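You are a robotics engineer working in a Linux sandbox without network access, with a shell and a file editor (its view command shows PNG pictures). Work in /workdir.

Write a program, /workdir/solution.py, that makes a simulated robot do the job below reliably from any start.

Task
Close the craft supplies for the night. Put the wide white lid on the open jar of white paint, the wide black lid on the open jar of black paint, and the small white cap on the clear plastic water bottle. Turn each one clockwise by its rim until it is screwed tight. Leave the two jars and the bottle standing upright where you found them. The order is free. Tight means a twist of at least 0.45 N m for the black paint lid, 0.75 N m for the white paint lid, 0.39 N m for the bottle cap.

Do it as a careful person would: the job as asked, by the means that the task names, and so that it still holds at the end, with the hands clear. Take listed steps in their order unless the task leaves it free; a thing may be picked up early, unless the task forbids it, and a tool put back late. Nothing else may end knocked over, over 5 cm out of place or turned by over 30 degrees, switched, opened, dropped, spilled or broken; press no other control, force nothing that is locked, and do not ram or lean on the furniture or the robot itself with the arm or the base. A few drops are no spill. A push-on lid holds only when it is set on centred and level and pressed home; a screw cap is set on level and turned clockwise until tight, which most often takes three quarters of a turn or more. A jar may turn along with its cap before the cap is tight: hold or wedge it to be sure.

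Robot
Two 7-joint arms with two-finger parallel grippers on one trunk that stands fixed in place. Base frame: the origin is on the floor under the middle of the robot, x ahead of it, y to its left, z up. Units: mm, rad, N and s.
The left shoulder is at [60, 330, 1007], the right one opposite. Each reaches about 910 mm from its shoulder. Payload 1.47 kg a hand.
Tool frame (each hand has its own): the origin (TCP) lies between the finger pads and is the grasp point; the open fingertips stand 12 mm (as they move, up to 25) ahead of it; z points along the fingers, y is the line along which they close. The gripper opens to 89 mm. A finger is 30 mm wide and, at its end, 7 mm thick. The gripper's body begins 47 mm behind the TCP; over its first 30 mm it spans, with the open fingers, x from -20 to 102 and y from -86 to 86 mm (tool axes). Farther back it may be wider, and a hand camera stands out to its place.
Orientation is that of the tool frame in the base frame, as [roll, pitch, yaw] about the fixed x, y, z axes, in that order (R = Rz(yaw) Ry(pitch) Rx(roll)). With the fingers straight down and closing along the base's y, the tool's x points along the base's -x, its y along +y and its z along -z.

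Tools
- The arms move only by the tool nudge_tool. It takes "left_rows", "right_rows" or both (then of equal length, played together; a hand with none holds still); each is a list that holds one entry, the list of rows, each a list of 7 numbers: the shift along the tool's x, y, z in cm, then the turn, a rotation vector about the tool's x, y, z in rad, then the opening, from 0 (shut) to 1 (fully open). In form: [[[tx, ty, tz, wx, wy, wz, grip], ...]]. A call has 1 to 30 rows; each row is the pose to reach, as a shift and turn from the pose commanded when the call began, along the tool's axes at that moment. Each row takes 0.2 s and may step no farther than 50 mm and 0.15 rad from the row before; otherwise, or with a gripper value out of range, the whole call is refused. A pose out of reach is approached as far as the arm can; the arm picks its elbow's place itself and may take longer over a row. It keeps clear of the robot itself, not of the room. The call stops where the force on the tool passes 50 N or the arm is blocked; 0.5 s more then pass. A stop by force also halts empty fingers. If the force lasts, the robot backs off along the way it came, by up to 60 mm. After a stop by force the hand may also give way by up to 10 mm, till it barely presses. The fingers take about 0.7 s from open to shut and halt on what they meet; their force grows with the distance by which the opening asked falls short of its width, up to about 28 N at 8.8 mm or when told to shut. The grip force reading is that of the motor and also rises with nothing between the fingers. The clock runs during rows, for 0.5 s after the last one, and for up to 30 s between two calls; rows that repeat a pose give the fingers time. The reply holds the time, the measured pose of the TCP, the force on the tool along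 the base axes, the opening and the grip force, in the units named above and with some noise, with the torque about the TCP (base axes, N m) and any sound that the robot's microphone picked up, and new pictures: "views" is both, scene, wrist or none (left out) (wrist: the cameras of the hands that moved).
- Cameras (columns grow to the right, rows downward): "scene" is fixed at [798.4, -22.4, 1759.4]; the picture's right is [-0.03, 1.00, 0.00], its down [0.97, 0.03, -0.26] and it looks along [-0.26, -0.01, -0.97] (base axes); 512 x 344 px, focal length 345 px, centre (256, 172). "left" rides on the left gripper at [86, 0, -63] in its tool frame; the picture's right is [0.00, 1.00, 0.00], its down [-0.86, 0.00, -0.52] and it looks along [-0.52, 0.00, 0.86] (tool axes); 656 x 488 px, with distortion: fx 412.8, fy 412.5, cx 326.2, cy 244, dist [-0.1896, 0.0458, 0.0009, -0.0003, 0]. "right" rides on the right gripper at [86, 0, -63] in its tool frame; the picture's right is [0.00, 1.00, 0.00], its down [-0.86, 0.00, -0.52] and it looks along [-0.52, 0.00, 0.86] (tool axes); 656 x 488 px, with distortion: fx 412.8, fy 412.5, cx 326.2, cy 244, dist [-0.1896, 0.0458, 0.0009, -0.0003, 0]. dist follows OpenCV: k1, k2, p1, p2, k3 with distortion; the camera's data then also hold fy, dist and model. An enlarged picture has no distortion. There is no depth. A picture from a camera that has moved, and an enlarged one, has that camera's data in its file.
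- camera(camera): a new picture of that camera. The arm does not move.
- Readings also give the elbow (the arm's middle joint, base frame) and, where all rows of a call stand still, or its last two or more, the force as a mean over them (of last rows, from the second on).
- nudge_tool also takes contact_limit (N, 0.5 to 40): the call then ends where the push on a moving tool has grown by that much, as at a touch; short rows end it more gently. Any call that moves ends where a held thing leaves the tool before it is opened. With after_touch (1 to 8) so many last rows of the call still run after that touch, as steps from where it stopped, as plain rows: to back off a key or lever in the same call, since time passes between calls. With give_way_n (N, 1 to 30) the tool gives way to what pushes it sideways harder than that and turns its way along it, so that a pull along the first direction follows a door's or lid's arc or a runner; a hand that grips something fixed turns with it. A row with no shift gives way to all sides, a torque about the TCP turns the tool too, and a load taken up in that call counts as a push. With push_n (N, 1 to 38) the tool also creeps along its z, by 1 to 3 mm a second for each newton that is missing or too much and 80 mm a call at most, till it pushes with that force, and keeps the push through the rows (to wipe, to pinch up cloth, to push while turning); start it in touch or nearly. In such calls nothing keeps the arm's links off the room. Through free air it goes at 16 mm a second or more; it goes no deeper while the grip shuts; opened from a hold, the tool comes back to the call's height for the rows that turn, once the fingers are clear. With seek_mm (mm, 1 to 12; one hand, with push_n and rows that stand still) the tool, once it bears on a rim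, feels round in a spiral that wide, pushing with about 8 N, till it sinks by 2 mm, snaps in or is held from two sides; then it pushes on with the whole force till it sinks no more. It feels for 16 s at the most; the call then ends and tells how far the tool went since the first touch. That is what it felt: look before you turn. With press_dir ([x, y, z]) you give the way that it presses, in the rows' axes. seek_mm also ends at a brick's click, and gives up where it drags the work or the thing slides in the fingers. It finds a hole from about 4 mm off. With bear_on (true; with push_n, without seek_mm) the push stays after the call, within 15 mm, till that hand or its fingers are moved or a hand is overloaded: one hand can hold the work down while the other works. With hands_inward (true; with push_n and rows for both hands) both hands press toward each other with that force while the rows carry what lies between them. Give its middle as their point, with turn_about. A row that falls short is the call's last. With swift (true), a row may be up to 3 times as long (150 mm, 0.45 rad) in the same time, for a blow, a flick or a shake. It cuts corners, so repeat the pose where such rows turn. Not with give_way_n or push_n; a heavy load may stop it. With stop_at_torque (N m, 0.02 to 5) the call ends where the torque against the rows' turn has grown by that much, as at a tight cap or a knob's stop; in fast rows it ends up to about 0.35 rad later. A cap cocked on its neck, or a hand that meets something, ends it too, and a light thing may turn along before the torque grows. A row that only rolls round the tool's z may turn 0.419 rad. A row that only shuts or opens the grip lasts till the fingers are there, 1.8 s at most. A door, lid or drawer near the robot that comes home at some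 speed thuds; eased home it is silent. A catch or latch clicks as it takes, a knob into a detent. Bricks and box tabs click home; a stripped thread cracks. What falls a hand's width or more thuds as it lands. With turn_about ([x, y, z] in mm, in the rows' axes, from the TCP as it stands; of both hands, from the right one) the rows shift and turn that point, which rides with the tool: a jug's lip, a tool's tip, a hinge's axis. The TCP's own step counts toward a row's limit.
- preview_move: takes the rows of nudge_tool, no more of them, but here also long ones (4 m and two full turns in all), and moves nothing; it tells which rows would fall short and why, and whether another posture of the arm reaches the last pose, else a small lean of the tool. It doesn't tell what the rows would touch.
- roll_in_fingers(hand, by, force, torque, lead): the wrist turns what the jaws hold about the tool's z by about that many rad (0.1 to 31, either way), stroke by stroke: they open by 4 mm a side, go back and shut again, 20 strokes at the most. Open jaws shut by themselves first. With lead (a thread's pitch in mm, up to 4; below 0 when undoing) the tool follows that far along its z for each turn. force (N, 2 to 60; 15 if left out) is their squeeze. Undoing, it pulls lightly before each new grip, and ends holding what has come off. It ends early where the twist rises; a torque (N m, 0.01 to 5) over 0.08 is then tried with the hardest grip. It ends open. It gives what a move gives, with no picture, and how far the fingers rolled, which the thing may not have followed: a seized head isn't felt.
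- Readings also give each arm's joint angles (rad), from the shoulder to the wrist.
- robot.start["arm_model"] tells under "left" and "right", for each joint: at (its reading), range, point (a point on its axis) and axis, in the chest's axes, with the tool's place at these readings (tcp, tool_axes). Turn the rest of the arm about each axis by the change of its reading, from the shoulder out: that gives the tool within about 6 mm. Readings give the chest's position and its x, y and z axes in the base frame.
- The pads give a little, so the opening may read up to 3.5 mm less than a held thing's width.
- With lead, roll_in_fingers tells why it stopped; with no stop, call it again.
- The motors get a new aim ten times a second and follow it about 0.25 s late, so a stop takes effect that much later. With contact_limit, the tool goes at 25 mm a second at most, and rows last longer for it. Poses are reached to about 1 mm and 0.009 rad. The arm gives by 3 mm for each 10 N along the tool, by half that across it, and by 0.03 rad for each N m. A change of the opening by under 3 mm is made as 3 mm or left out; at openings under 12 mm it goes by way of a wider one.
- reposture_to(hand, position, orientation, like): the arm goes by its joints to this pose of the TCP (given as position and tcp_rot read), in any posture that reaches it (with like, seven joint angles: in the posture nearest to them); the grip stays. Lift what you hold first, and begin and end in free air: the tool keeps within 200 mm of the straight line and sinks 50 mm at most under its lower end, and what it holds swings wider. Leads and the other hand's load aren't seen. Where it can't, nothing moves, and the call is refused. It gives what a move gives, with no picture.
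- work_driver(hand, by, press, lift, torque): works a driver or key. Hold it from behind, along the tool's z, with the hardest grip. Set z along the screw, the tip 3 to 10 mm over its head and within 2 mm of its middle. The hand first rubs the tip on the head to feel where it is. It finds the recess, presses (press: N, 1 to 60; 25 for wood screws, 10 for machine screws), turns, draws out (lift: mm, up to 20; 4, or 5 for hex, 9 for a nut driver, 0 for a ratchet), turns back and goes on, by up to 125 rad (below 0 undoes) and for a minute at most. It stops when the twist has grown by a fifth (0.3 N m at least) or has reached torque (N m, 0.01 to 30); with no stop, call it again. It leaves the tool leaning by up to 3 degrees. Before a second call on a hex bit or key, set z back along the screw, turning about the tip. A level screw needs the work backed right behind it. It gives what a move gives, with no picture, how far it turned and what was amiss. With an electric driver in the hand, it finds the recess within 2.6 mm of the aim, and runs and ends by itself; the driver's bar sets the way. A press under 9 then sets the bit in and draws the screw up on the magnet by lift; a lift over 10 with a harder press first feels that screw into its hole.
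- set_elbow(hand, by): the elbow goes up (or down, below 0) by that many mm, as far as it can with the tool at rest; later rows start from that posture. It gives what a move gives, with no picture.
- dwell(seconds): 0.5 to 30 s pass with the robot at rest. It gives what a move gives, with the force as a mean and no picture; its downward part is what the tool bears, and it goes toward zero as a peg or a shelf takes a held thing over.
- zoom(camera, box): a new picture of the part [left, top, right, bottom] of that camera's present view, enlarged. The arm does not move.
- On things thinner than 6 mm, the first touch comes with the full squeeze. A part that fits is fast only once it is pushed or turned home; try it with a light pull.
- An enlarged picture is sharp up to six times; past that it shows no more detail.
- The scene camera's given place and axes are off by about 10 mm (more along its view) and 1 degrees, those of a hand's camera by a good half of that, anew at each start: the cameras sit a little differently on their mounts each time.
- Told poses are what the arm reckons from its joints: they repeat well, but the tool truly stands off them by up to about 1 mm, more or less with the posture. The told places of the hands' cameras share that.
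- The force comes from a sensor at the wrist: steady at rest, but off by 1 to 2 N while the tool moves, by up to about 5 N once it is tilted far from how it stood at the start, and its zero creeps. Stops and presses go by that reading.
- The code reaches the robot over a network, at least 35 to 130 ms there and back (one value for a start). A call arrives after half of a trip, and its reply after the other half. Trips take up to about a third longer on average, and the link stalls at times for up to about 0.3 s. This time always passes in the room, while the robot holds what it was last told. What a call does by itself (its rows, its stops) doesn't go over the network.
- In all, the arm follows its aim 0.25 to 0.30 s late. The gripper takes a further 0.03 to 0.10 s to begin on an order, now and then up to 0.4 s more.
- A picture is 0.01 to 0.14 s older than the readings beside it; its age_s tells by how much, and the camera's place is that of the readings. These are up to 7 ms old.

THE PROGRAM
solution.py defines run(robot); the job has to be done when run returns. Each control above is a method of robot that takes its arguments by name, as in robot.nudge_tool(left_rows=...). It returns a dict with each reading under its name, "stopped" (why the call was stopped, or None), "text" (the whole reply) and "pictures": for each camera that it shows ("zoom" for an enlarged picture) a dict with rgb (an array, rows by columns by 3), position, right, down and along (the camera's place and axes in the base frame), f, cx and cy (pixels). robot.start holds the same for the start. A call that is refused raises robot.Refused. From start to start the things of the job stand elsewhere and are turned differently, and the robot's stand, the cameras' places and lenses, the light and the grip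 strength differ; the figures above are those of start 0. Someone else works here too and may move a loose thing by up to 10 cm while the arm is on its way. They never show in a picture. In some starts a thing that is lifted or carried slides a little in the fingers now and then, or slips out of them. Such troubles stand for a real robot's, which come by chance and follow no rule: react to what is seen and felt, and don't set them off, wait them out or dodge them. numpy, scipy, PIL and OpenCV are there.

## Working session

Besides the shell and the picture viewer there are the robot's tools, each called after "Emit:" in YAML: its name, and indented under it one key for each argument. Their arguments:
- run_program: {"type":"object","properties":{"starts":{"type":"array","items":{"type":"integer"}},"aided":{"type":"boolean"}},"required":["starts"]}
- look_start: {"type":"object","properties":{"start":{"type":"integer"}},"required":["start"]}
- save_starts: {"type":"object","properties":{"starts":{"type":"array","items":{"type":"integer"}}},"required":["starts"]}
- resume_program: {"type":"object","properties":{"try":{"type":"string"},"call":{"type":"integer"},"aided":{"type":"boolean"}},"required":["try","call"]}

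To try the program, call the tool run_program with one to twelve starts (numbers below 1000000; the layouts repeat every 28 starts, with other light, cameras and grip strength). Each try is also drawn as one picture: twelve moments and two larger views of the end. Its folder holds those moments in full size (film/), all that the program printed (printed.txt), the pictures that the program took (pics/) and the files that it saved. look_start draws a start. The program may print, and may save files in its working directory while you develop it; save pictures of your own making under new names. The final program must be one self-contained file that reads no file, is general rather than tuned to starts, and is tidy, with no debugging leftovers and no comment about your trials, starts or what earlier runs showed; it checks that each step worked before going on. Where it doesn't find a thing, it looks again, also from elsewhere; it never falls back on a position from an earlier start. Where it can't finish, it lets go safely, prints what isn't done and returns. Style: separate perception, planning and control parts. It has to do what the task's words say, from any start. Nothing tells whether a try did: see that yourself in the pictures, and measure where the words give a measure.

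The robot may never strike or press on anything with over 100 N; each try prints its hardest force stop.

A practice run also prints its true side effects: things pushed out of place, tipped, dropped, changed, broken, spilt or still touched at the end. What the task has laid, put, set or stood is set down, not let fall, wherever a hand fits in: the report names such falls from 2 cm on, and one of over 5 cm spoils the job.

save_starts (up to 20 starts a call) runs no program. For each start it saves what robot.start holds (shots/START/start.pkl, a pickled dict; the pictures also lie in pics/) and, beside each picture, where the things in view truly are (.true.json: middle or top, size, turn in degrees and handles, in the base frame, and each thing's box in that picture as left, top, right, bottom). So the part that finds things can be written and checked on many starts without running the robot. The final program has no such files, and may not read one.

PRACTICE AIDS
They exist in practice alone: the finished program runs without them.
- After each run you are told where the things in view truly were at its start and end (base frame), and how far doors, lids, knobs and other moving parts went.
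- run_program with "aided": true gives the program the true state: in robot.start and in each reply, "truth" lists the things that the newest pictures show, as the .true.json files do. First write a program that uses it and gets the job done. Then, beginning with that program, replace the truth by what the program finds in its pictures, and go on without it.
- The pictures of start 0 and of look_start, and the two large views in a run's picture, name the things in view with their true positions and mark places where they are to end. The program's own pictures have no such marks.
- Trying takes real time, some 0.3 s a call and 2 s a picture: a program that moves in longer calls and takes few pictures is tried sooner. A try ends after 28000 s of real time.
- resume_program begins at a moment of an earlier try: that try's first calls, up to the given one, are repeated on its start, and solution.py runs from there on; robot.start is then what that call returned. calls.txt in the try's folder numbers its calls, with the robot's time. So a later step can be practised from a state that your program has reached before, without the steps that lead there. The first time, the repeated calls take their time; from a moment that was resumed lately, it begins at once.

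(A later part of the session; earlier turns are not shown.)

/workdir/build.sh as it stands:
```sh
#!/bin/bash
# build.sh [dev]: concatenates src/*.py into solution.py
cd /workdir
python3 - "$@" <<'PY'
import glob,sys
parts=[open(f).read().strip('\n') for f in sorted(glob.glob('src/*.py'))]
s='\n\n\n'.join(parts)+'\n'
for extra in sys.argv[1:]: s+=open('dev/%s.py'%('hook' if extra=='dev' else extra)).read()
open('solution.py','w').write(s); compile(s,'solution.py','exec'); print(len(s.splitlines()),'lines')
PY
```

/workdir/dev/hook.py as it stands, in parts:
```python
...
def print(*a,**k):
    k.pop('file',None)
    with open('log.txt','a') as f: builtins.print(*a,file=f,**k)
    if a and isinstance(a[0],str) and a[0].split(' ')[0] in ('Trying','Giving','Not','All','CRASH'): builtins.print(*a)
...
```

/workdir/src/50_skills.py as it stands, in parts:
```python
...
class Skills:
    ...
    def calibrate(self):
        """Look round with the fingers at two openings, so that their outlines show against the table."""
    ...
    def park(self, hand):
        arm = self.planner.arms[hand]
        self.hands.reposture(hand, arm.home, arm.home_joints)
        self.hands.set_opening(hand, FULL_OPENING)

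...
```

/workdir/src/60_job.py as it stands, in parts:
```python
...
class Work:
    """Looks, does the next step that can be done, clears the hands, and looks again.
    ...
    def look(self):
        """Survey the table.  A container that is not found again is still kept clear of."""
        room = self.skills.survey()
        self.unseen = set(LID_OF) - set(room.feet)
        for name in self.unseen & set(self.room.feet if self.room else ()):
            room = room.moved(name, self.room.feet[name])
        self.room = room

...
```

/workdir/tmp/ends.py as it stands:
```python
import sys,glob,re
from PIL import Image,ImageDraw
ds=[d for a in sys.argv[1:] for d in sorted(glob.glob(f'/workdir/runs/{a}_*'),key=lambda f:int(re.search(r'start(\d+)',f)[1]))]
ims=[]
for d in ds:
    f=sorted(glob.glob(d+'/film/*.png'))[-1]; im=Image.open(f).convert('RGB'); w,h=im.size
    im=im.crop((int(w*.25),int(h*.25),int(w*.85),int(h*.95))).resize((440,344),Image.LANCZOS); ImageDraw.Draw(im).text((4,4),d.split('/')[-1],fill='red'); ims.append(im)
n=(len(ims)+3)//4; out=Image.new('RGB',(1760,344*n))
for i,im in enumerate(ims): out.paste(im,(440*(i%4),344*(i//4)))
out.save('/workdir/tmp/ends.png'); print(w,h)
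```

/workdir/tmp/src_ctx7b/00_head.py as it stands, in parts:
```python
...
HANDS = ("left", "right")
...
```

```bash
cd /workdir; python3 tmp/sum.py 042 | cut -c1-260 ; python3 tmp/ends.py 042; grep -v "^  locate\|^  strokes\|^  sag\|^  set down" runs/042_start96/log.txt | cut -c1-420 | tail -32
```

```text
042_79 (0.29, 'cap') | >black|black p1 246d 0.62/10|>black|>white|white p4 244d 1.00/13|>white|>bottle|bottle p5 249d 0.53/9|>bottle
042_82 (0.22, 'cap') | white p5 247d 1.00/20|>black|black p1 249d 0.57/7|>black|bottle p9 248d 0.55/13
042_90 (0.22, 'white jar') | black p1 247d 0.63/9|>white|white p1 245d 0.96/11|>white|bottle p1 249d 0.49/9
042_91 (0.21, 'cap') | black p1 247d 0.62/9|white <<right arm has no room in the posture that it has taken.>>|white p1 243d 1.05/13|bottle 26s p10 248d 0.53/12
042_92 (0.23, 'white lid') | black p1 250d 0.59/7|white p1 245d 0.94/12|>bottle|bottle p1 251d 0.52/9|>bottle <<bottle slid down in the fingers.>>|>bottle
042_93 (0.3, 'cap') | black p2 248d 0.60/9|white p3 247d 1.07/18|>bottle|bottle p1 263d 0.52/11|>bottle <<DEVIATE 0.74 right>>
042_94 (0.33, 'cap') | black p4 248d 0.61/10|white p4 248d 0.95/16|>bottle|bottle p6 250d 0.56/10|>bottle
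042_95 (0.24, 'cap') | white p15 243d 1.01/13|>black <<black jar slid down in the fingers.>>|black p1 247d 0.60/10|>black|bottle p1 250d 0.57/9
042_96 (0.23, 'white lid') | white p2 248d 1.00/17|>black|black <<STOP stopped in row 9 (right hand): the held thing left the tool; the >> <<MOVEFAIL from [ 479.8  -167.    787.7    -1.21    1.92] to [541.27   1>> <<black lid slipped out of the fingers.>>|blac
042_97 (0.24, 'cap') | black p3 249d 0.59/9|>white|white p3 244d 0.96/12|>white|>bottle 20s <<RISE left [ 487.6  -40.8 1077.1    1.     0.2] c340 t522>>|bottle p4 250d 0.50/11|>bottle
042_98 (0.21, 'white lid') | white p1 244d 1.01/13|>black|black p3 247d 0.59/9|>black|bottle p2 248d 0.53/11
042_99 (0.25, 'cap') | black p1 248d 0.56/9|white p1 244d 0.99/13|bottle p3 250d 0.52/10
640 400
  TIGHTEN True needed 0.45 zero -0.02 0.26 0.30 0.34 0.39 0.43 0.48 0.53 0.57 0.62 F [1.1, -0.5, 0.1] c268 t421
survey {'black jar': ([542.0, 1.0], 1.1), 'white jar': ([394.0, 55.0], 0.8), 'bottle': ([822.0, 97.0], 2.1), 'cap': ([621.0, -130.0], 0.9)} c284 t442
== carry black jar right t90 [34.5 34.2] to [463.3 -73.1] lift 12 2 tallest 50.0 plan 0.0s
  grasped black jar w 59.9 gf 28.1 F [0.5, -0.3, 0.4] c291 t457
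survey {'black jar': ([465.0, -73.0], 1.4), 'white jar': ([394.0, 55.0], 0.8), 'bottle': ([822.0, 97.0], 2.1), 'cap': ([621.0, -130.0], 1.1)} c314 t484
== carry bottle right t10 [ 14.2 -35.8] to [580.   0.] lift 12 3 tallest 50.0 plan 7.2s
  grasped bottle w 59.6 gf 28.2 F [-1.8, -1.5, 0.3] c322 t511
survey {'black jar': ([465.0, -73.0], 1.4), 'white jar': ([394.0, 55.0], 0.8), 'bottle': ([578.0, 0.0], 1.2), 'cap': ([621.0, -130.0], nan)} c359 t560
== close bottle hold left -70 t10 lean 20 stroke [ -45. -125.] pick -40 tallest 50.0 plan 0.1s
  grasped cap w 31.1 gf 27.8 F [0.6, -0.4, 0.0] c371 t582
   STOP stopped in row 14 (right hand): the held thing left the tool; the commanded pose is now the measured one c372 t582
MOVEFAIL from [ 619.4  -128.1   790.8    -0.71    1.92] to [ 578.13    0.25 1006.65   -0.79    1.92] ended [ 619.8  -124.7  1007.1    -0.71    1.93] [0.1  0.66 0.23 1.01 0.16 1.67 1.01] ["right joints allow a turn about the tool's z of: [2.094, -4.363]", 'heard: thud', 'stopped in row 14 (right hand): the held thing left the tool; the commanded pose is now the measured one']
Trying again, because the cap slipped out of the fingers.
MOVEFAIL from [ 619.9  -124.8  1007.     -0.71    1.93] to [ 636.96 -139.4  1068.05   -0.71    1.93] ended [ 633.9  -136.4  1056.4    -0.71    1.92] [0.15 0.93 0.22 0.41 0.13 2.01 1.05] ['right hand out of reach, approached as far as the arm can: row 6 (row 6: the arm is stretched; short by 4.0 mm and 0.0 rad)', "right joints allow a turn about the tool's z of: [2.094, -4.189]"]
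Trying again, because the right hand fell short of its aim.
survey {'black jar': ([465.0, -73.0], 1.4), 'white jar': ([394.0, 55.0], 0.8), 'bottle': ([578.0, 0.0], 1.1), 'upturned cap': ([532.0, -81.0], nan)} c390 t610
== tumble upturned cap right t118 [-32.1  57.9] to [ 580. -160.] lift 40 3 tallest 50.0 plan 0.1s
  grasped upturned cap w 31.1 gf 27.8 F [0.8, -0.4, -0.2] c396 t622
survey {'black jar': ([465.0, -73.0], 1.4), 'white jar': ([394.0, 55.0], 0.8), 'bottle': ([578.0, 0.0], 1.0), 'cap': ([579.0, -162.0], 94.1)} c417 t666
== close bottle hold left -70 t10 lean 20 stroke [ -45. -125.] pick -42 tallest 50.0 plan 0.1s
  grasped bottle w 59.9 gf 28.1 F [-0.2, 0.7, -0.4] c423 t679
  grasped cap w 31.4 gf 27.3 F [0.6, -0.3, 0.3] c429 t688
  held cap slid [ 1.  -1.5 -1.9] tilt 0 c432 t694
  SETON cap pecks 1 at [ 0.2 -0.1] z [ 0.2  0.  -9.4] c439 t708
  grasped cap w 31.4 gf 27.9 F [0.5, -0.1, 0.2] c442 t712
  TIGHTEN True needed 0.39 zero -0.02 0.26 0.30 0.35 0.36 0.41 0.45 0.45 0.48 0.54 F [-0.5, -0.1, 0.4] c467 t761
survey {'black jar': ([465.0, -73.0], 1.4), 'white jar': ([394.0, 55.0], 0.8), 'bottle': ([578.0, 1.0], 1.1)} c483 t781
== carry bottle right t10 [-35.7  14.2] to [820.9  96. ] lift 12 3 tallest 50.0 plan 3.6s
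  grasped bottle w 59.6 gf 27.9 F [0.1, -0.2, -1.8] c491 t805
survey {'black jar': ([465.0, -73.0], 1.4), 'white jar': ([394.0, 55.0], 0.8), 'bottle': ([825.0, 97.0], 2.0)} c528 t854
All three lids are screwed tight.
END c528 t854 real 1601
```

View /workdir/tmp/ends.png

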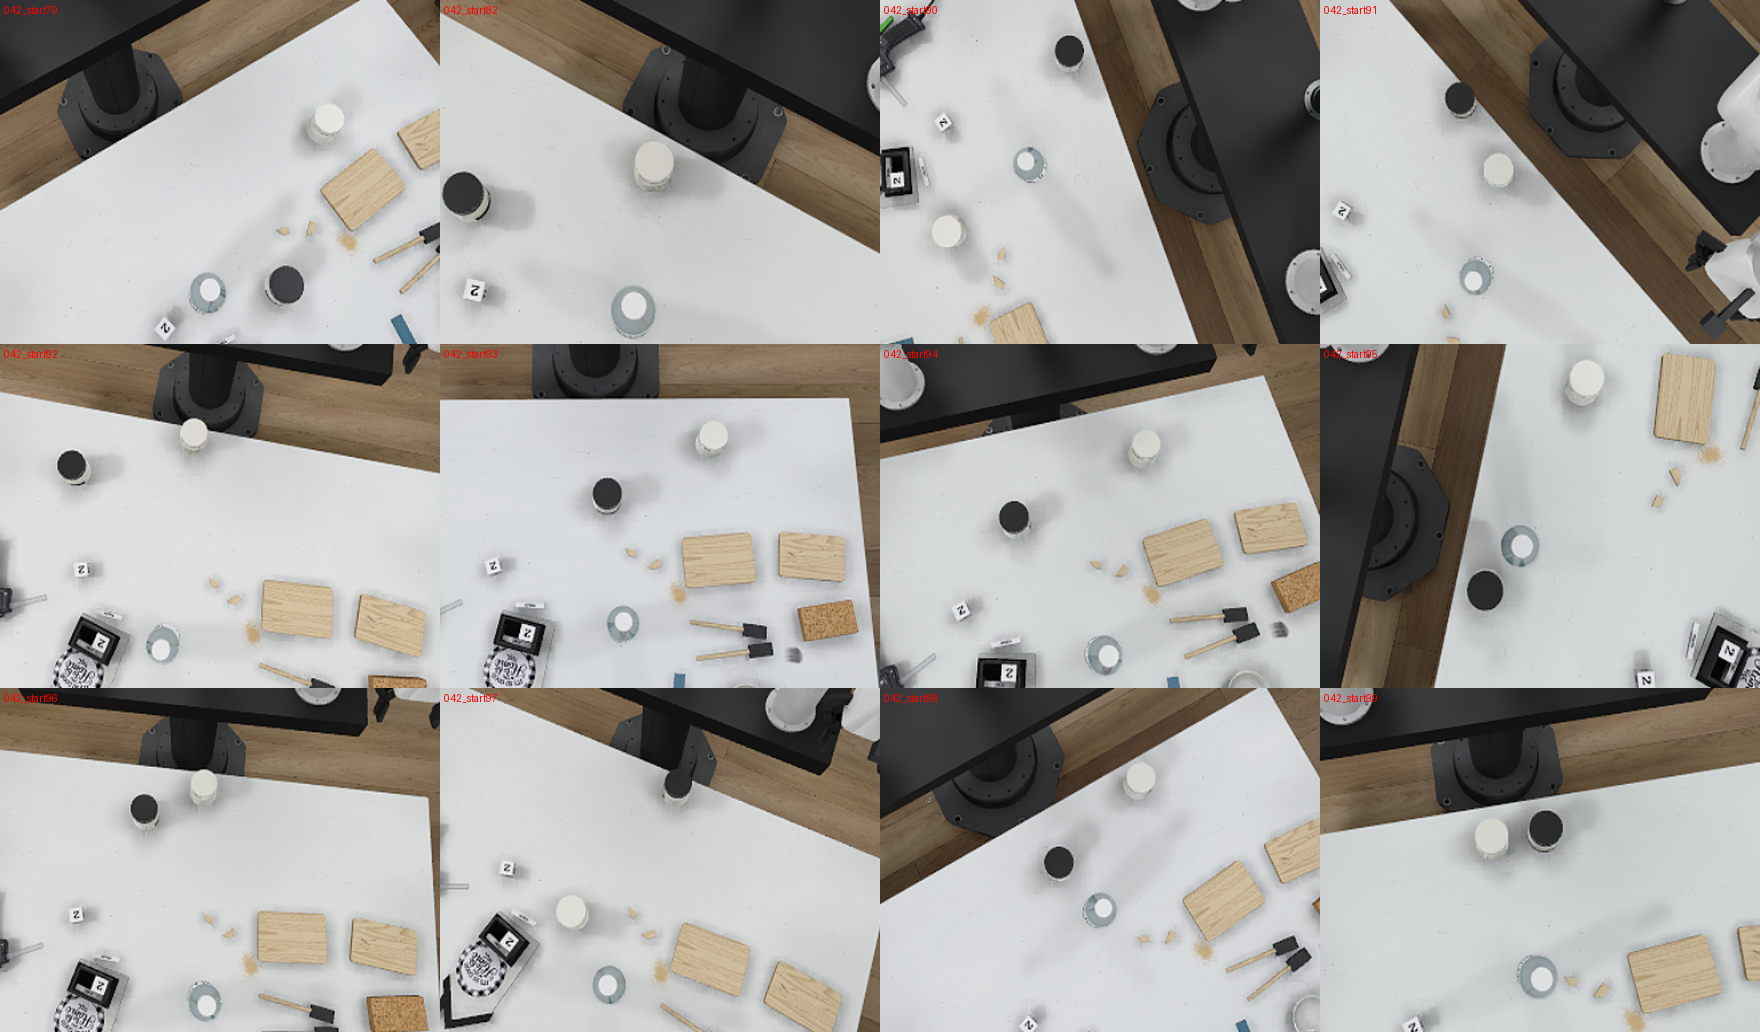

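```bash
cd /workdir && cat > dev/x10.py <<'E'


def _run(robot):
    w=Work(robot); S=w.skills
    for hand in HANDS: S.park(hand)
    S.calibrate(); w.look()
_cf=calibrate_on_fingers
def calibrate_on_fingers(shots):
    c=_cf(shots)
    if not c.error.any(): print('FINGERFAIL')
    return c
_ac=align_cameras
def align_cameras(sightings,*a):
    print('sightings',dict(Counter(s[0] for s in sightings)),dict(Counter(s[2] for s in sightings))); return _ac(sightings,*a)
E
cat > tmp/chk.py <<'E'
import glob,re,sys,numpy as np,collections
from math import nan
def first(f):
    for l in open(f):
        if l.startswith('survey {'): return {k:np.array(v[0]) for k,v in eval(l[7:l.rindex('}')+1]).items()},int(re.search(r'\} c(\d+)',l).group(1))
    return None,0
by=collections.defaultdict(list)
for f in glob.glob('runs/*/log.txt'):
    d,_=first(f)
    if d: by[int(re.search(r'start(\d+)',f).group(1))%28].append(d)
for tag in sys.argv[1:]:
  for f in sorted(glob.glob('runs/%s_*/log.txt'%tag)):
    n=int(re.search(r'start(\d+)',f).group(1)); d,c=first(f); t=open(f).read()
    if not d: print(n,'NO SURVEY',t[-400:]); continue
    e={k:np.linalg.norm(d[k]-np.median([x[k] for x in by[n%28] if k in x],0)) if k in d else 999 for k in ['black jar','white jar','bottle','black lid','white lid','cap']}
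    k=max(e,key=e.get); s=re.search(r'sightings (\{.*?\})',t)
    print(n,'L%d'%(n%28),'table',re.search(r'table ([\d.]+)',t).group(1),'worst %s %.1f'%(k,e[k]),'HANDLOOK' if c>50 else '','FINGERFAIL'*t.count('FINGERFAIL'),s and list(eval(s.group(1)).values()))
E
./build.sh dev x10
```

```text
1918 lines
```

Emit:
run_program:
  starts: [1000,1001,1002,1003,1004,1005,1006,1007,1008,1009,1010,1011]
  aided: true

```text
start 1000: the program ran to its end; ended at 68 s after 48 calls; force stops 0; side effects: none; picture: runs/043_start1000/film.png
truly, at the start (base frame, mm): white paint jar middle [441.0, 86.0, 793.0], turned 22.0 degrees; black paint jar middle [448.0, -147.0, 793.0], turned 6.0 degrees; water bottle middle [654.0, 60.0, 854.0], turned 113.0 degrees; white paint lid middle [530.0, 170.0, 766.0], turned -90.0 degrees; black paint lid middle [530.0, -170.0, 766.0], turned -90.0 degrees
truly, at the end (base frame, mm): white paint jar middle [441.0, 86.0, 793.0], turned 22.0 degrees; black paint jar middle [448.0, -147.0, 793.0], turned 6.0 degrees; water bottle middle [654.0, 60.0, 854.0], turned 113.0 degrees; white paint lid middle [530.0, 170.0, 766.0], turned -90.0 degrees; black paint lid middle [530.0, -170.0, 766.0], turned -90.0 degrees
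truly, parts that move: loaded glue stick slides from 0 (shut) to 126 (open) mm: 0 at the start, 0 to 0 on the way, 0 at the end; glue gun trigger turns from 0 (shut) to 17 (open) degrees: -0 at the start, -0 to -0 on the way, -0 at the end

start 1001: the program ran to its end; ended at 66 s after 52 calls; force stops 0; side effects: none; picture: runs/043_start1001/film.png
truly, at the start (base frame, mm): white paint jar middle [318.0, 70.0, 793.0], turned 14.0 degrees; black paint jar middle [395.0, -240.0, 793.0], turned 26.0 degrees; water bottle middle [733.0, 46.0, 854.0], turned -170.0 degrees; white paint lid middle [380.0, 220.0, 766.0], turned -90.0 degrees; black paint lid middle [380.0, -120.0, 766.0], turned -90.0 degrees; bottle cap middle [520.0, -80.0, 768.0], turned -90.0 degrees; wood offcut middle [569.0, 142.0, 764.0], turned -105.0 degrees
truly, at the end (base frame, mm): white paint jar middle [318.0, 70.0, 793.0], turned 14.0 degrees; black paint jar middle [395.0, -240.0, 793.0], turned 26.0 degrees; water bottle middle [733.0, 46.0, 854.0], turned -170.0 degrees; white paint lid middle [380.0, 220.0, 766.0], turned -90.0 degrees; blank plaque middle [585.0, 330.0, 766.0], turned -86.0 degrees; black paint lid middle [380.0, -120.0, 766.0], turned -90.0 degrees; rough plaque middle [580.0, 530.0, 766.0], turned -95.0 degrees; glue gun cord middle [585.0, -559.0, 768.0]
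truly, parts that move: loaded glue stick slides from 0 (shut) to 126 (open) mm: 0 at the start, 0 to 0 on the way, 0 at the end; glue gun trigger turns from 0 (shut) to 17 (open) degrees: -0 at the start, -0 to -0 on the way, -0 at the end; feed carriage slides from 0 (shut) to 5 (open) mm: -0 at the start, -0 to -0 on the way, -0 at the end

start 1002: the program ran to its end; ended at 66 s after 48 calls; force stops 0; side effects: none; picture: runs/043_start1002/film.png
truly, at the start (base frame, mm): white paint jar middle [658.0, 165.0, 793.0], turned 176.0 degrees; black paint jar middle [621.0, -9.0, 793.0], turned 33.0 degrees; water bottle middle [737.0, -76.0, 854.0], turned 86.0 degrees; black paint lid middle [530.0, -120.0, 766.0], turned -90.0 degrees; bottle cap middle [670.0, -80.0, 768.0], turned -90.0 degrees
truly, at the end (base frame, mm): white paint jar middle [658.0, 165.0, 793.0], turned 176.0 degrees; black paint jar middle [621.0, -9.0, 793.0], turned 33.0 degrees; water bottle middle [737.0, -76.0, 854.0], turned 86.0 degrees; white paint lid middle [530.0, 220.0, 766.0], turned -90.0 degrees
truly, parts that move: loaded glue stick slides from 0 (shut) to 126 (open) mm: 0 at the start, 0 to 0 on the way, 0 at the end; glue gun trigger turns from 0 (shut) to 17 (open) degrees: -0 at the start, -0 to -0 on the way, -0 at the end

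start 1003: the program ran to its end; ended at 65 s after 48 calls; force stops 0; side effects: none; picture: runs/043_start1003/film.png
truly, at the start (base frame, mm): white paint jar middle [592.0, 280.0, 793.0], turned -104.0 degrees; black paint jar middle [797.0, 31.0, 793.0], turned 100.0 degrees; water bottle middle [737.0, -103.0, 854.0], turned -180.0 degrees; black paint lid middle [530.0, -170.0, 766.0], turned -90.0 degrees; white paint lid middle [530.0, 170.0, 766.0], turned -90.0 degrees
truly, at the end (base frame, mm): white paint jar middle [592.0, 280.0, 793.0], turned -104.0 degrees; black paint jar middle [797.0, 31.0, 793.0], turned 100.0 degrees; water bottle middle [737.0, -103.0, 854.0], turned -180.0 degrees; white paint lid middle [530.0, 170.0, 766.0], turned -90.0 degrees; black paint lid middle [530.0, -170.0, 766.0], turned -90.0 degrees
truly, parts that move: loaded glue stick slides from 0 (shut) to 126 (open) mm: 0 at the start, 0 to 0 on the way, 0 at the end; glue gun trigger turns from 0 (shut) to 17 (open) degrees: -0 at the start, -0 to -0 on the way, -0 at the end

start 1004: the program ran to its end; ended at 65 s after 52 calls; force stops 0; side effects: none; picture: runs/043_start1004/film.png
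truly, at the start (base frame, mm): white paint jar middle [664.0, -3.0, 793.0], turned -160.0 degrees; black paint jar middle [559.0, -77.0, 793.0], turned -89.0 degrees; water bottle middle [798.0, -37.0, 854.0], turned -169.0 degrees; black paint lid middle [580.0, -170.0, 766.0], turned -90.0 degrees; white paint lid middle [580.0, 170.0, 766.0], turned -90.0 degrees
truly, at the end (base frame, mm): white paint jar middle [664.0, -3.0, 793.0], turned -160.0 degrees; black paint jar middle [559.0, -77.0, 793.0], turned -89.0 degrees; water bottle middle [798.0, -37.0, 854.0], turned -169.0 degrees
truly, parts that move: loaded glue stick slides from 0 (shut) to 126 (open) mm: 0 at the start, 0 to 0 on the way, 0 at the end

start 1005: the program ran to its end; ended at 65 s after 48 calls; force stops 0; side effects: none; picture: runs/043_start1005/film.png
truly, at the start (base frame, mm): white paint jar middle [408.0, 47.0, 793.0], turned 110.0 degrees; black paint jar middle [387.0, -40.0, 793.0], turned 87.0 degrees; water bottle middle [607.0, 85.0, 854.0], turned 170.0 degrees; black paint lid middle [480.0, -120.0, 766.0], turned -90.0 degrees; white paint lid middle [480.0, 220.0, 766.0], turned -90.0 degrees; bottle cap middle [620.0, -80.0, 768.0], turned -90.0 degrees; high digit cube middle [695.0, -145.0, 774.0], turned -73.0 degrees
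truly, at the end (base frame, mm): white paint jar middle [408.0, 47.0, 793.0], turned 110.0 degrees; black paint jar middle [387.0, -40.0, 793.0], turned 87.0 degrees; water bottle middle [607.0, 85.0, 854.0], turned 170.0 degrees; white paint lid middle [480.0, 220.0, 766.0], turned -90.0 degrees; black paint lid middle [480.0, -120.0, 766.0], turned -90.0 degrees
truly, parts that move: loaded glue stick slides from 0 (shut) to 126 (open) mm: 0 at the start, 0 to 0 on the way, 0 at the end; glue gun trigger turns from 0 (shut) to 17 (open) degrees: -0 at the start, -0 to -0 on the way, -0 at the end

start 1006: the program ran to its end; ended at 69 s after 52 calls; force stops 0; side effects: none; picture: runs/043_start1006/film.png
truly, at the start (base frame, mm): white paint jar middle [404.0, 12.0, 793.0], turned 156.0 degrees; black paint jar middle [589.0, -225.0, 793.0], turned -99.0 degrees; water bottle middle [608.0, 84.0, 854.0], turned 84.0 degrees; black paint lid middle [480.0, -120.0, 766.0], turned -90.0 degrees; white paint lid middle [480.0, 220.0, 766.0], turned -90.0 degrees; bottle cap middle [620.0, -80.0, 768.0], turned -90.0 degrees
truly, at the end (base frame, mm): white paint jar middle [404.0, 12.0, 793.0], turned 156.0 degrees; black paint jar middle [589.0, -225.0, 793.0], turned -99.0 degrees; water bottle middle [608.0, 84.0, 854.0], turned 84.0 degrees; white paint lid middle [480.0, 220.0, 766.0], turned -90.0 degrees; black paint lid middle [480.0, -120.0, 766.0], turned -90.0 degrees
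truly, parts that move: loaded glue stick slides from 0 (shut) to 126 (open) mm: 0 at the start, 0 to 0 on the way, 0 at the end; glue gun trigger turns from 0 (shut) to 17 (open) degrees: -0 at the start, -0 to -0 on the way, -0 at the end

start 1007: the program ran to its end; ended at 64 s after 52 calls; force stops 0; side effects: none; picture: runs/043_start1007/film.png
truly, at the start (base frame, mm): white paint jar middle [548.0, 279.0, 793.0], turned 140.0 degrees; black paint jar middle [549.0, 50.0, 793.0], turned 31.0 degrees; water bottle middle [863.0, 159.0, 854.0], turned -19.0 degrees; black paint lid middle [530.0, -170.0, 766.0], turned -90.0 degrees
truly, at the end (base frame, mm): white paint jar middle [548.0, 279.0, 793.0], turned 140.0 degrees; black paint jar middle [549.0, 50.0, 793.0], turned 31.0 degrees; water bottle middle [863.0, 159.0, 854.0], turned -19.0 degrees; white paint lid middle [530.0, 170.0, 766.0], turned -90.0 degrees; black paint lid middle [530.0, -170.0, 766.0], turned -90.0 degrees
truly, parts that move: loaded glue stick slides from 0 (shut) to 126 (open) mm: 0 at the start, 0 to 0 on the way, 0 at the end; glue gun trigger turns from 0 (shut) to 17 (open) degrees: -0 at the start, -0 to -0 on the way, -0 at the end

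start 1008: the program ran to its end; ended at 65 s after 48 calls; force stops 0; side effects: none; picture: runs/043_start1008/film.png
truly, at the start (base frame, mm): white paint jar middle [611.0, 20.0, 793.0], turned -133.0 degrees; black paint jar middle [736.0, -43.0, 793.0], turned -178.0 degrees; water bottle middle [855.0, -10.0, 854.0], turned -144.0 degrees; white paint lid middle [530.0, 120.0, 766.0], turned -90.0 degrees; black paint lid middle [530.0, -220.0, 766.0], turned -90.0 degrees; bottle cap middle [670.0, -180.0, 768.0], turned -90.0 degrees
truly, at the end (base frame, mm): white paint jar middle [611.0, 20.0, 793.0], turned -133.0 degrees; black paint jar middle [736.0, -43.0, 793.0], turned -178.0 degrees; water bottle middle [855.0, -10.0, 854.0], turned -144.0 degrees; black paint lid middle [530.0, -220.0, 766.0], turned -90.0 degrees
truly, parts that move: loaded glue stick slides from 0 (shut) to 126 (open) mm: 0 at the start, 0 to 0 on the way, 0 at the end

start 1009: the program ran to its end; ended at 65 s after 48 calls; force stops 0; side effects: none; picture: runs/043_start1009/film.png
truly, at the start (base frame, mm): white paint jar middle [576.0, -21.0, 793.0], turned 138.0 degrees; black paint jar middle [491.0, -250.0, 793.0], turned -34.0 degrees; water bottle middle [837.0, 32.0, 854.0], turned 127.0 degrees; black paint lid middle [580.0, -170.0, 766.0], turned -90.0 degrees
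truly, at the end (base frame, mm): white paint jar middle [576.0, -21.0, 793.0], turned 138.0 degrees; black paint jar middle [491.0, -250.0, 793.0], turned -34.0 degrees; water bottle middle [837.0, 32.0, 854.0], turned 127.0 degrees
truly, parts that move: loaded glue stick slides from 0 (shut) to 126 (open) mm: 0 at the start, 0 to 0 on the way, 0 at the end

start 1010: the program ran to its end; ended at 69 s after 52 calls; force stops 0; side effects: none; picture: runs/043_start1010/film.png
truly, at the start (base frame, mm): white paint jar middle [697.0, 38.0, 793.0], turned 67.0 degrees; black paint jar middle [535.0, 6.0, 793.0], turned 180.0 degrees; water bottle middle [873.0, 121.0, 854.0], turned 153.0 degrees; white paint lid middle [530.0, 220.0, 766.0], turned -90.0 degrees; black paint lid middle [530.0, -120.0, 766.0], turned -90.0 degrees; wood offcut middle [719.0, 142.0, 764.0], turned -105.0 degrees
truly, at the end (base frame, mm): white paint jar middle [697.0, 38.0, 793.0], turned 67.0 degrees; black paint jar middle [535.0, 6.0, 793.0], turned 180.0 degrees; water bottle middle [873.0, 121.0, 854.0], turned 153.0 degrees; white paint lid middle [530.0, 220.0, 766.0], turned -90.0 degrees
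truly, parts that move: loaded glue stick slides from 0 (shut) to 126 (open) mm: 0 at the start, 0 to 0 on the way, 0 at the end; glue gun trigger turns from 0 (shut) to 17 (open) degrees: -0 at the start, -0 to -0 on the way, -0 at the end

start 1011: the program ran to its end; ended at 68 s after 48 calls; force stops 0; side effects: none; picture: runs/043_start1011/film.png
truly, at the start (base frame, mm): white paint jar middle [498.0, -23.0, 793.0], turned 171.0 degrees; black paint jar middle [564.0, -205.0, 793.0], turned -12.0 degrees; water bottle middle [683.0, -3.0, 854.0], turned 141.0 degrees; black paint lid middle [480.0, -120.0, 766.0], turned -90.0 degrees; bottle cap middle [620.0, -80.0, 768.0], turned -90.0 degrees; white paint lid middle [480.0, 220.0, 766.0], turned -90.0 degrees
truly, at the end (base frame, mm): white paint jar middle [498.0, -23.0, 793.0], turned 171.0 degrees; black paint jar middle [564.0, -205.0, 793.0], turned -12.0 degrees; water bottle middle [683.0, -3.0, 854.0], turned 141.0 degrees; white paint lid middle [480.0, 220.0, 766.0], turned -90.0 degrees; black paint lid middle [480.0, -120.0, 766.0], turned -90.0 degrees
truly, parts that move: loaded glue stick slides from 0 (shut) to 126 (open) mm: 0 at the start, 0 to 0 on the way, 0 at the end; glue gun trigger turns from 0 (shut) to 17 (open) degrees: -0 at the start, -0 to -0 on the way, -0 at the end
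```

Emit:
run_program:
  starts: [1012,1013,1014,1015,1016,1017,1018,1019,1020,1021,1022,1023]
  aided: true

```text
start 1012: the program ran to its end; ended at 66 s after 48 calls; force stops 0; side effects: none; picture: runs/044_start1012/film.png
truly, at the start (base frame, mm): white paint jar middle [802.0, -47.0, 793.0], turned 80.0 degrees; black paint jar middle [467.0, -47.0, 793.0], turned 76.0 degrees; water bottle middle [565.0, -20.0, 854.0], turned 124.0 degrees
truly, at the end (base frame, mm): white paint jar middle [802.0, -47.0, 793.0], turned 80.0 degrees; black paint jar middle [467.0, -47.0, 793.0], turned 76.0 degrees; water bottle middle [565.0, -20.0, 854.0], turned 124.0 degrees; white paint lid middle [580.0, 220.0, 766.0], turned -90.0 degrees
truly, parts that move: loaded glue stick slides from 0 (shut) to 126 (open) mm: 0 at the start, 0 to 0 on the way, 0 at the end; glue gun trigger turns from 0 (shut) to 17 (open) degrees: -0 at the start, -0 to -0 on the way, -0 at the end

start 1013: the program ran to its end; ended at 67 s after 52 calls; force stops 0; side effects: none; picture: runs/044_start1013/film.png
truly, at the start (base frame, mm): white paint jar middle [421.0, 39.0, 793.0], turned 85.0 degrees; black paint jar middle [549.0, -49.0, 793.0], turned 144.0 degrees; water bottle middle [674.0, -223.0, 854.0], turned -69.0 degrees; white paint lid middle [530.0, 170.0, 766.0], turned -90.0 degrees
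truly, at the end (base frame, mm): white paint jar middle [421.0, 39.0, 793.0], turned 85.0 degrees; black paint jar middle [549.0, -49.0, 793.0], turned 144.0 degrees; water bottle middle [674.0, -223.0, 854.0], turned -69.0 degrees; white paint lid middle [530.0, 170.0, 766.0], turned -90.0 degrees; black paint lid middle [530.0, -170.0, 766.0], turned -90.0 degrees
truly, parts that move: loaded glue stick slides from 0 (shut) to 126 (open) mm: 0 at the start, 0 to 0 on the way, 0 at the end; glue gun trigger turns from 0 (shut) to 17 (open) degrees: -0 at the start, -0 to -0 on the way, -0 at the end

start 1014: the program ran to its end; ended at 65 s after 48 calls; force stops 0; side effects: none; picture: runs/044_start1014/film.png
truly, at the start (base frame, mm): white paint jar middle [751.0, -37.0, 793.0], turned 3.0 degrees; black paint jar middle [394.0, -278.0, 793.0], turned -38.0 degrees; water bottle middle [549.0, -95.0, 854.0], turned -44.0 degrees; black paint lid middle [480.0, -220.0, 766.0], turned -90.0 degrees; bottle cap middle [620.0, -180.0, 768.0], turned -90.0 degrees; high digit cube middle [695.0, -245.0, 774.0], turned -73.0 degrees
truly, at the end (base frame, mm): white paint jar middle [751.0, -37.0, 793.0], turned 3.0 degrees; black paint jar middle [394.0, -278.0, 793.0], turned -38.0 degrees; water bottle middle [549.0, -95.0, 854.0], turned -44.0 degrees; black paint lid middle [480.0, -220.0, 766.0], turned -90.0 degrees; white paint lid middle [480.0, 120.0, 766.0], turned -90.0 degrees
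truly, parts that move: loaded glue stick slides from 0 (shut) to 126 (open) mm: 0 at the start, 0 to 0 on the way, 0 at the end; glue gun trigger turns from 0 (shut) to 17 (open) degrees: -0 at the start, -0 to -0 on the way, -0 at the end

start 1015: the program ran to its end; ended at 67 s after 52 calls; force stops 0; side effects: none; picture: runs/044_start1015/film.png
truly, at the start (base frame, mm): white paint jar middle [454.0, 22.0, 793.0], turned -46.0 degrees; black paint jar middle [420.0, -134.0, 793.0], turned 96.0 degrees; water bottle middle [619.0, 135.0, 854.0], turned -31.0 degrees; white paint lid middle [530.0, 220.0, 766.0], turned -90.0 degrees; black paint lid middle [530.0, -120.0, 766.0], turned -90.0 degrees
truly, at the end (base frame, mm): white paint jar middle [454.0, 22.0, 793.0], turned -46.0 degrees; black paint jar middle [420.0, -134.0, 793.0], turned 96.0 degrees; water bottle middle [619.0, 135.0, 854.0], turned -31.0 degrees; white paint lid middle [530.0, 220.0, 766.0], turned -90.0 degrees
truly, parts that move: loaded glue stick slides from 0 (shut) to 126 (open) mm: 0 at the start, 0 to 0 on the way, 0 at the end; glue gun trigger turns from 0 (shut) to 17 (open) degrees: -0 at the start, -0 to -0 on the way, -0 at the end

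start 1016: the program ran to its end; ended at 68 s after 48 calls; force stops 0; side effects: none; picture: runs/044_start1016/film.png
truly, at the start (base frame, mm): white paint jar middle [425.0, -3.0, 793.0], turned 98.0 degrees; black paint jar middle [541.0, -257.0, 793.0], turned 23.0 degrees; water bottle middle [841.0, 14.0, 854.0], turned -143.0 degrees; white paint lid middle [530.0, 170.0, 766.0], turned -90.0 degrees; black paint lid middle [530.0, -170.0, 766.0], turned -90.0 degrees
truly, at the end (base frame, mm): white paint jar middle [425.0, -3.0, 793.0], turned 98.0 degrees; black paint jar middle [541.0, -257.0, 793.0], turned 23.0 degrees; water bottle middle [841.0, 14.0, 854.0], turned -143.0 degrees; white paint lid middle [530.0, 170.0, 766.0], turned -90.0 degrees; black paint lid middle [530.0, -170.0, 766.0], turned -90.0 degrees
truly, parts that move: loaded glue stick slides from 0 (shut) to 126 (open) mm: 0 at the start, 0 to 0 on the way, 0 at the end; glue gun trigger turns from 0 (shut) to 17 (open) degrees: -0 at the start, -0 to -0 on the way, -0 at the end

start 1017: the program ran to its end; ended at 69 s after 52 calls; force stops 0; side effects: none; picture: runs/044_start1017/film.png
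truly, at the start (base frame, mm): white paint jar middle [494.0, 275.0, 793.0], turned 177.0 degrees; black paint jar middle [609.0, 43.0, 793.0], turned 163.0 degrees; water bottle middle [859.0, 74.0, 854.0], turned 54.0 degrees; black paint lid middle [530.0, -170.0, 766.0], turned -90.0 degrees; white paint lid middle [530.0, 170.0, 766.0], turned -90.0 degrees; bottle cap middle [670.0, -130.0, 768.0], turned -90.0 degrees
truly, at the end (base frame, mm): white paint jar middle [494.0, 275.0, 793.0], turned 177.0 degrees; black paint jar middle [609.0, 43.0, 793.0], turned 163.0 degrees; water bottle middle [859.0, 74.0, 854.0], turned 54.0 degrees; black paint lid middle [530.0, -170.0, 766.0], turned -90.0 degrees; white paint lid middle [530.0, 170.0, 766.0], turned -90.0 degrees
truly, parts that move: loaded glue stick slides from 0 (shut) to 126 (open) mm: 0 at the start, 0 to 0 on the way, 0 at the end; glue gun trigger turns from 0 (shut) to 17 (open) degrees: -0 at the start, -0 to -0 on the way, -0 at the end

start 1018: the program ran to its end; ended at 65 s after 48 calls; force stops 0; side effects: none; picture: runs/044_start1018/film.png
truly, at the start (base frame, mm): white paint jar middle [366.0, 203.0, 793.0], turned -77.0 degrees; black paint jar middle [451.0, -105.0, 793.0], turned -96.0 degrees; water bottle middle [729.0, 14.0, 854.0], turned 174.0 degrees; white paint lid middle [380.0, 120.0, 766.0], turned -90.0 degrees; black paint lid middle [380.0, -220.0, 766.0], turned -90.0 degrees; bottle cap middle [520.0, -180.0, 768.0], turned -90.0 degrees; wood offcut middle [569.0, 41.0, 764.0], turned -105.0 degrees; wood offcut middle [595.0, 93.0, 764.0], turned -50.0 degrees; blank plaque middle [585.0, 230.0, 766.0], turned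 -86.0 degrees; high digit cube middle [595.0, -245.0, 774.0], turned -73.0 degrees; month bar middle [669.0, -168.0, 765.0], turned 87.0 degrees
truly, at the end (base frame, mm): white paint jar middle [366.0, 203.0, 793.0], turned -77.0 degrees; black paint jar middle [451.0, -105.0, 793.0], turned -96.0 degrees; water bottle middle [729.0, 14.0, 854.0], turned 174.0 degrees; black paint lid middle [380.0, -220.0, 766.0], turned -90.0 degrees; rough plaque middle [580.0, 430.0, 766.0], turned -95.0 degrees; white paint lid middle [380.0, 120.0, 766.0], turned -90.0 degrees; bottle cap middle [520.0, -180.0, 768.0], turned -90.0 degrees; high digit cube middle [595.0, -245.0, 774.0], turned -73.0 degrees; blank plaque middle [585.0, 230.0, 766.0], turned -86.0 degrees
truly, parts that move: loaded glue stick slides from 0 (shut) to 126 (open) mm: 0 at the start, 0 to 0 on the way, 0 at the end; glue gun trigger turns from 0 (shut) to 17 (open) degrees: -0 at the start, -0 to -0 on the way, -0 at the end; feed carriage slides from 0 (shut) to 5 (open) mm: -0 at the start, -0 to -0 on the way, -0 at the end

start 1019: the program ran to its end; ended at 66 s after 48 calls; force stops 0; side effects: none; picture: runs/044_start1019/film.png
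truly, at the start (base frame, mm): white paint jar middle [492.0, 306.0, 793.0], turned 172.0 degrees; black paint jar middle [395.0, -63.0, 793.0], turned -5.0 degrees; water bottle middle [436.0, 18.0, 854.0], turned -180.0 degrees; black paint lid middle [480.0, -120.0, 766.0], turned -90.0 degrees; white paint lid middle [480.0, 220.0, 766.0], turned -90.0 degrees; bottle cap middle [620.0, -80.0, 768.0], turned -90.0 degrees
truly, at the end (base frame, mm): white paint jar middle [492.0, 306.0, 793.0], turned 172.0 degrees; black paint jar middle [395.0, -63.0, 793.0], turned -5.0 degrees; water bottle middle [436.0, 18.0, 854.0], turned -180.0 degrees; white paint lid middle [480.0, 220.0, 766.0], turned -90.0 degrees; black paint lid middle [480.0, -120.0, 766.0], turned -90.0 degrees
truly, parts that move: loaded glue stick slides from 0 (shut) to 126 (open) mm: 0 at the start, 0 to 0 on the way, 0 at the end; glue gun trigger turns from 0 (shut) to 17 (open) degrees: -0 at the start, -0 to -0 on the way, -0 at the end

start 1020: the program ran to its end; ended at 66 s after 48 calls; force stops 0; side effects: none; picture: runs/044_start1020/film.png
truly, at the start (base frame, mm): white paint jar middle [392.0, 53.0, 793.0], turned -57.0 degrees; black paint jar middle [464.0, -73.0, 793.0], turned -104.0 degrees; water bottle middle [820.0, 96.0, 854.0], turned 89.0 degrees; white paint lid middle [480.0, 170.0, 766.0], turned -90.0 degrees; black paint lid middle [480.0, -170.0, 766.0], turned -90.0 degrees; wood offcut middle [669.0, 91.0, 764.0], turned -105.0 degrees
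truly, at the end (base frame, mm): white paint jar middle [392.0, 53.0, 793.0], turned -57.0 degrees; black paint jar middle [464.0, -73.0, 793.0], turned -104.0 degrees; water bottle middle [820.0, 96.0, 854.0], turned 89.0 degrees; white paint lid middle [480.0, 170.0, 766.0], turned -90.0 degrees; black paint lid middle [480.0, -170.0, 766.0], turned -90.0 degrees
truly, parts that move: loaded glue stick slides from 0 (shut) to 126 (open) mm: 0 at the start, 0 to 0 on the way, 0 at the end; glue gun trigger turns from 0 (shut) to 17 (open) degrees: -0 at the start, -0 to -0 on the way, -0 at the end

start 1021: the program ran to its end; ended at 65 s after 52 calls; force stops 0; side effects: none; picture: runs/044_start1021/film.png
truly, at the start (base frame, mm): white paint jar middle [721.0, 30.0, 793.0], turned 22.0 degrees; black paint jar middle [387.0, 137.0, 793.0], turned -66.0 degrees; water bottle middle [810.0, 155.0, 854.0], turned -60.0 degrees; black paint lid middle [480.0, -120.0, 766.0], turned -90.0 degrees; white paint lid middle [480.0, 220.0, 766.0], turned -90.0 degrees; bottle cap middle [620.0, -80.0, 768.0], turned -90.0 degrees; high digit cube middle [695.0, -145.0, 774.0], turned -73.0 degrees
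truly, at the end (base frame, mm): white paint jar middle [721.0, 30.0, 793.0], turned 22.0 degrees; black paint jar middle [387.0, 137.0, 793.0], turned -66.0 degrees; water bottle middle [810.0, 155.0, 854.0], turned -60.0 degrees; white paint lid middle [480.0, 220.0, 766.0], turned -90.0 degrees; black paint lid middle [480.0, -120.0, 766.0], turned -90.0 degrees
truly, parts that move: loaded glue stick slides from 0 (shut) to 126 (open) mm: 0 at the start, 0 to 0 on the way, 0 at the end; glue gun trigger turns from 0 (shut) to 17 (open) degrees: -0 at the start, -0 to -0 on the way, -0 at the end

start 1022: the program ran to its end; ended at 64 s after 48 calls; force stops 0; side effects: none; picture: runs/044_start1022/film.png
truly, at the start (base frame, mm): white paint jar middle [393.0, 235.0, 793.0], turned -154.0 degrees; black paint jar middle [457.0, 7.0, 793.0], turned -60.0 degrees; water bottle middle [576.0, 34.0, 854.0], turned 120.0 degrees; black paint lid middle [480.0, -170.0, 766.0], turned -90.0 degrees; white paint lid middle [480.0, 170.0, 766.0], turned -90.0 degrees; bottle cap middle [620.0, -130.0, 768.0], turned -90.0 degrees
truly, at the end (base frame, mm): white paint jar middle [393.0, 235.0, 793.0], turned -154.0 degrees; black paint jar middle [457.0, 7.0, 793.0], turned -60.0 degrees; water bottle middle [576.0, 34.0, 854.0], turned 120.0 degrees; black paint lid middle [480.0, -170.0, 766.0], turned -90.0 degrees; white paint lid middle [480.0, 170.0, 766.0], turned -90.0 degrees
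truly, parts that move: loaded glue stick slides from 0 (shut) to 126 (open) mm: 0 at the start, 0 to 0 on the way, 0 at the end; glue gun trigger turns from 0 (shut) to 17 (open) degrees: -0 at the start, -0 to -0 on the way, -0 at the end

start 1023: the program ran to its end; ended at 66 s after 48 calls; force stops 0; side effects: none; picture: runs/044_start1023/film.png
truly, at the start (base frame, mm): white paint jar middle [411.0, -63.0, 793.0], turned 27.0 degrees; black paint jar middle [414.0, 40.0, 793.0], turned 78.0 degrees; water bottle middle [647.0, -21.0, 854.0], turned 84.0 degrees; white paint lid middle [480.0, 120.0, 766.0], turned -90.0 degrees; black paint lid middle [480.0, -220.0, 766.0], turned -90.0 degrees
truly, at the end (base frame, mm): white paint jar middle [411.0, -63.0, 793.0], turned 27.0 degrees; black paint jar middle [414.0, 40.0, 793.0], turned 78.0 degrees; water bottle middle [647.0, -21.0, 854.0], turned 84.0 degrees; black paint lid middle [480.0, -220.0, 766.0], turned -90.0 degrees; white paint lid middle [480.0, 120.0, 766.0], turned -90.0 degrees
truly, parts that move: loaded glue stick slides from 0 (shut) to 126 (open) mm: 0 at the start, 0 to 0 on the way, 0 at the end; glue gun trigger turns from 0 (shut) to 17 (open) degrees: -0 at the start, -0 to -0 on the way, -0 at the end
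```

```bash
cd /workdir; python3 tmp/chk.py 043 044
```

```text
1000 L20 table 759.5 worst white jar 2.0   [6, 12, 12]
1001 L21 table 761.9 worst black jar 0.0 HANDLOOK  [6, 9, 10]
1002 L22 table 761.8 worst bottle 2.2   [6, 11, 11]
1003 L23 table 757.1 worst black jar 1.4   [6, 11, 14]
1004 L24 table 759.3 worst bottle 1.0 HANDLOOK  [6, 11, 16]
1005 L25 table 758.9 worst white lid 1.0   [6, 9, 10]
1006 L26 table 761.5 worst bottle 1.4 HANDLOOK  [6, 9, 12]
1007 L27 table 759.6 worst white jar 2.1 HANDLOOK  [6, 10, 11]
1008 L0 table 758.5 worst black jar 1.0   [6, 12, 14]
1009 L1 table 757.8 worst white lid 1.8   [6, 13, 13]
1010 L2 table 757.9 worst bottle 2.2 HANDLOOK  [6, 11, 13]
1011 L3 table 757.8 worst white lid 2.2   [6, 11, 13]
1012 L4 table 762.3 worst bottle 2.9   [6, 12, 16]
1013 L5 table 761.9 worst white lid 3.0 HANDLOOK  [6, 11, 12]
1014 L6 table 763.0 worst white jar 1.4   [6, 9, 11]
1015 L7 table 761.2 worst white lid 1.4 HANDLOOK  [6, 11, 10]
1016 L8 table 761.1 worst white jar 0.5   [6, 9, 11]
1017 L9 table 758.6 worst black jar 2.2 HANDLOOK  [6, 11, 12]
1018 L10 table 762.4 worst bottle 2.0   [6, 11, 11]
1019 L11 table 763.0 worst bottle 3.0   [6, 4, 8]
1020 L12 table 758.2 worst cap 2.0   [6, 11, 12]
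1021 L13 table 758.7 worst bottle 2.2 HANDLOOK  [6, 13, 13]
1022 L14 table 763.2 worst black jar 1.0   [6, 9, 10]
1023 L15 table 762.9 worst white lid 2.7   [6, 11, 11]
```

```bash
cd /workdir && ./build.sh && grep -n "truth\|pickle\|open(\|start [0-9]\|TODO" solution.py; md5sum solution.py; cp solution.py tmp/final_a.py
```

```text
1784 lines
9e68e1a8ac773d9f375f58a646e259e1  solution.py
```

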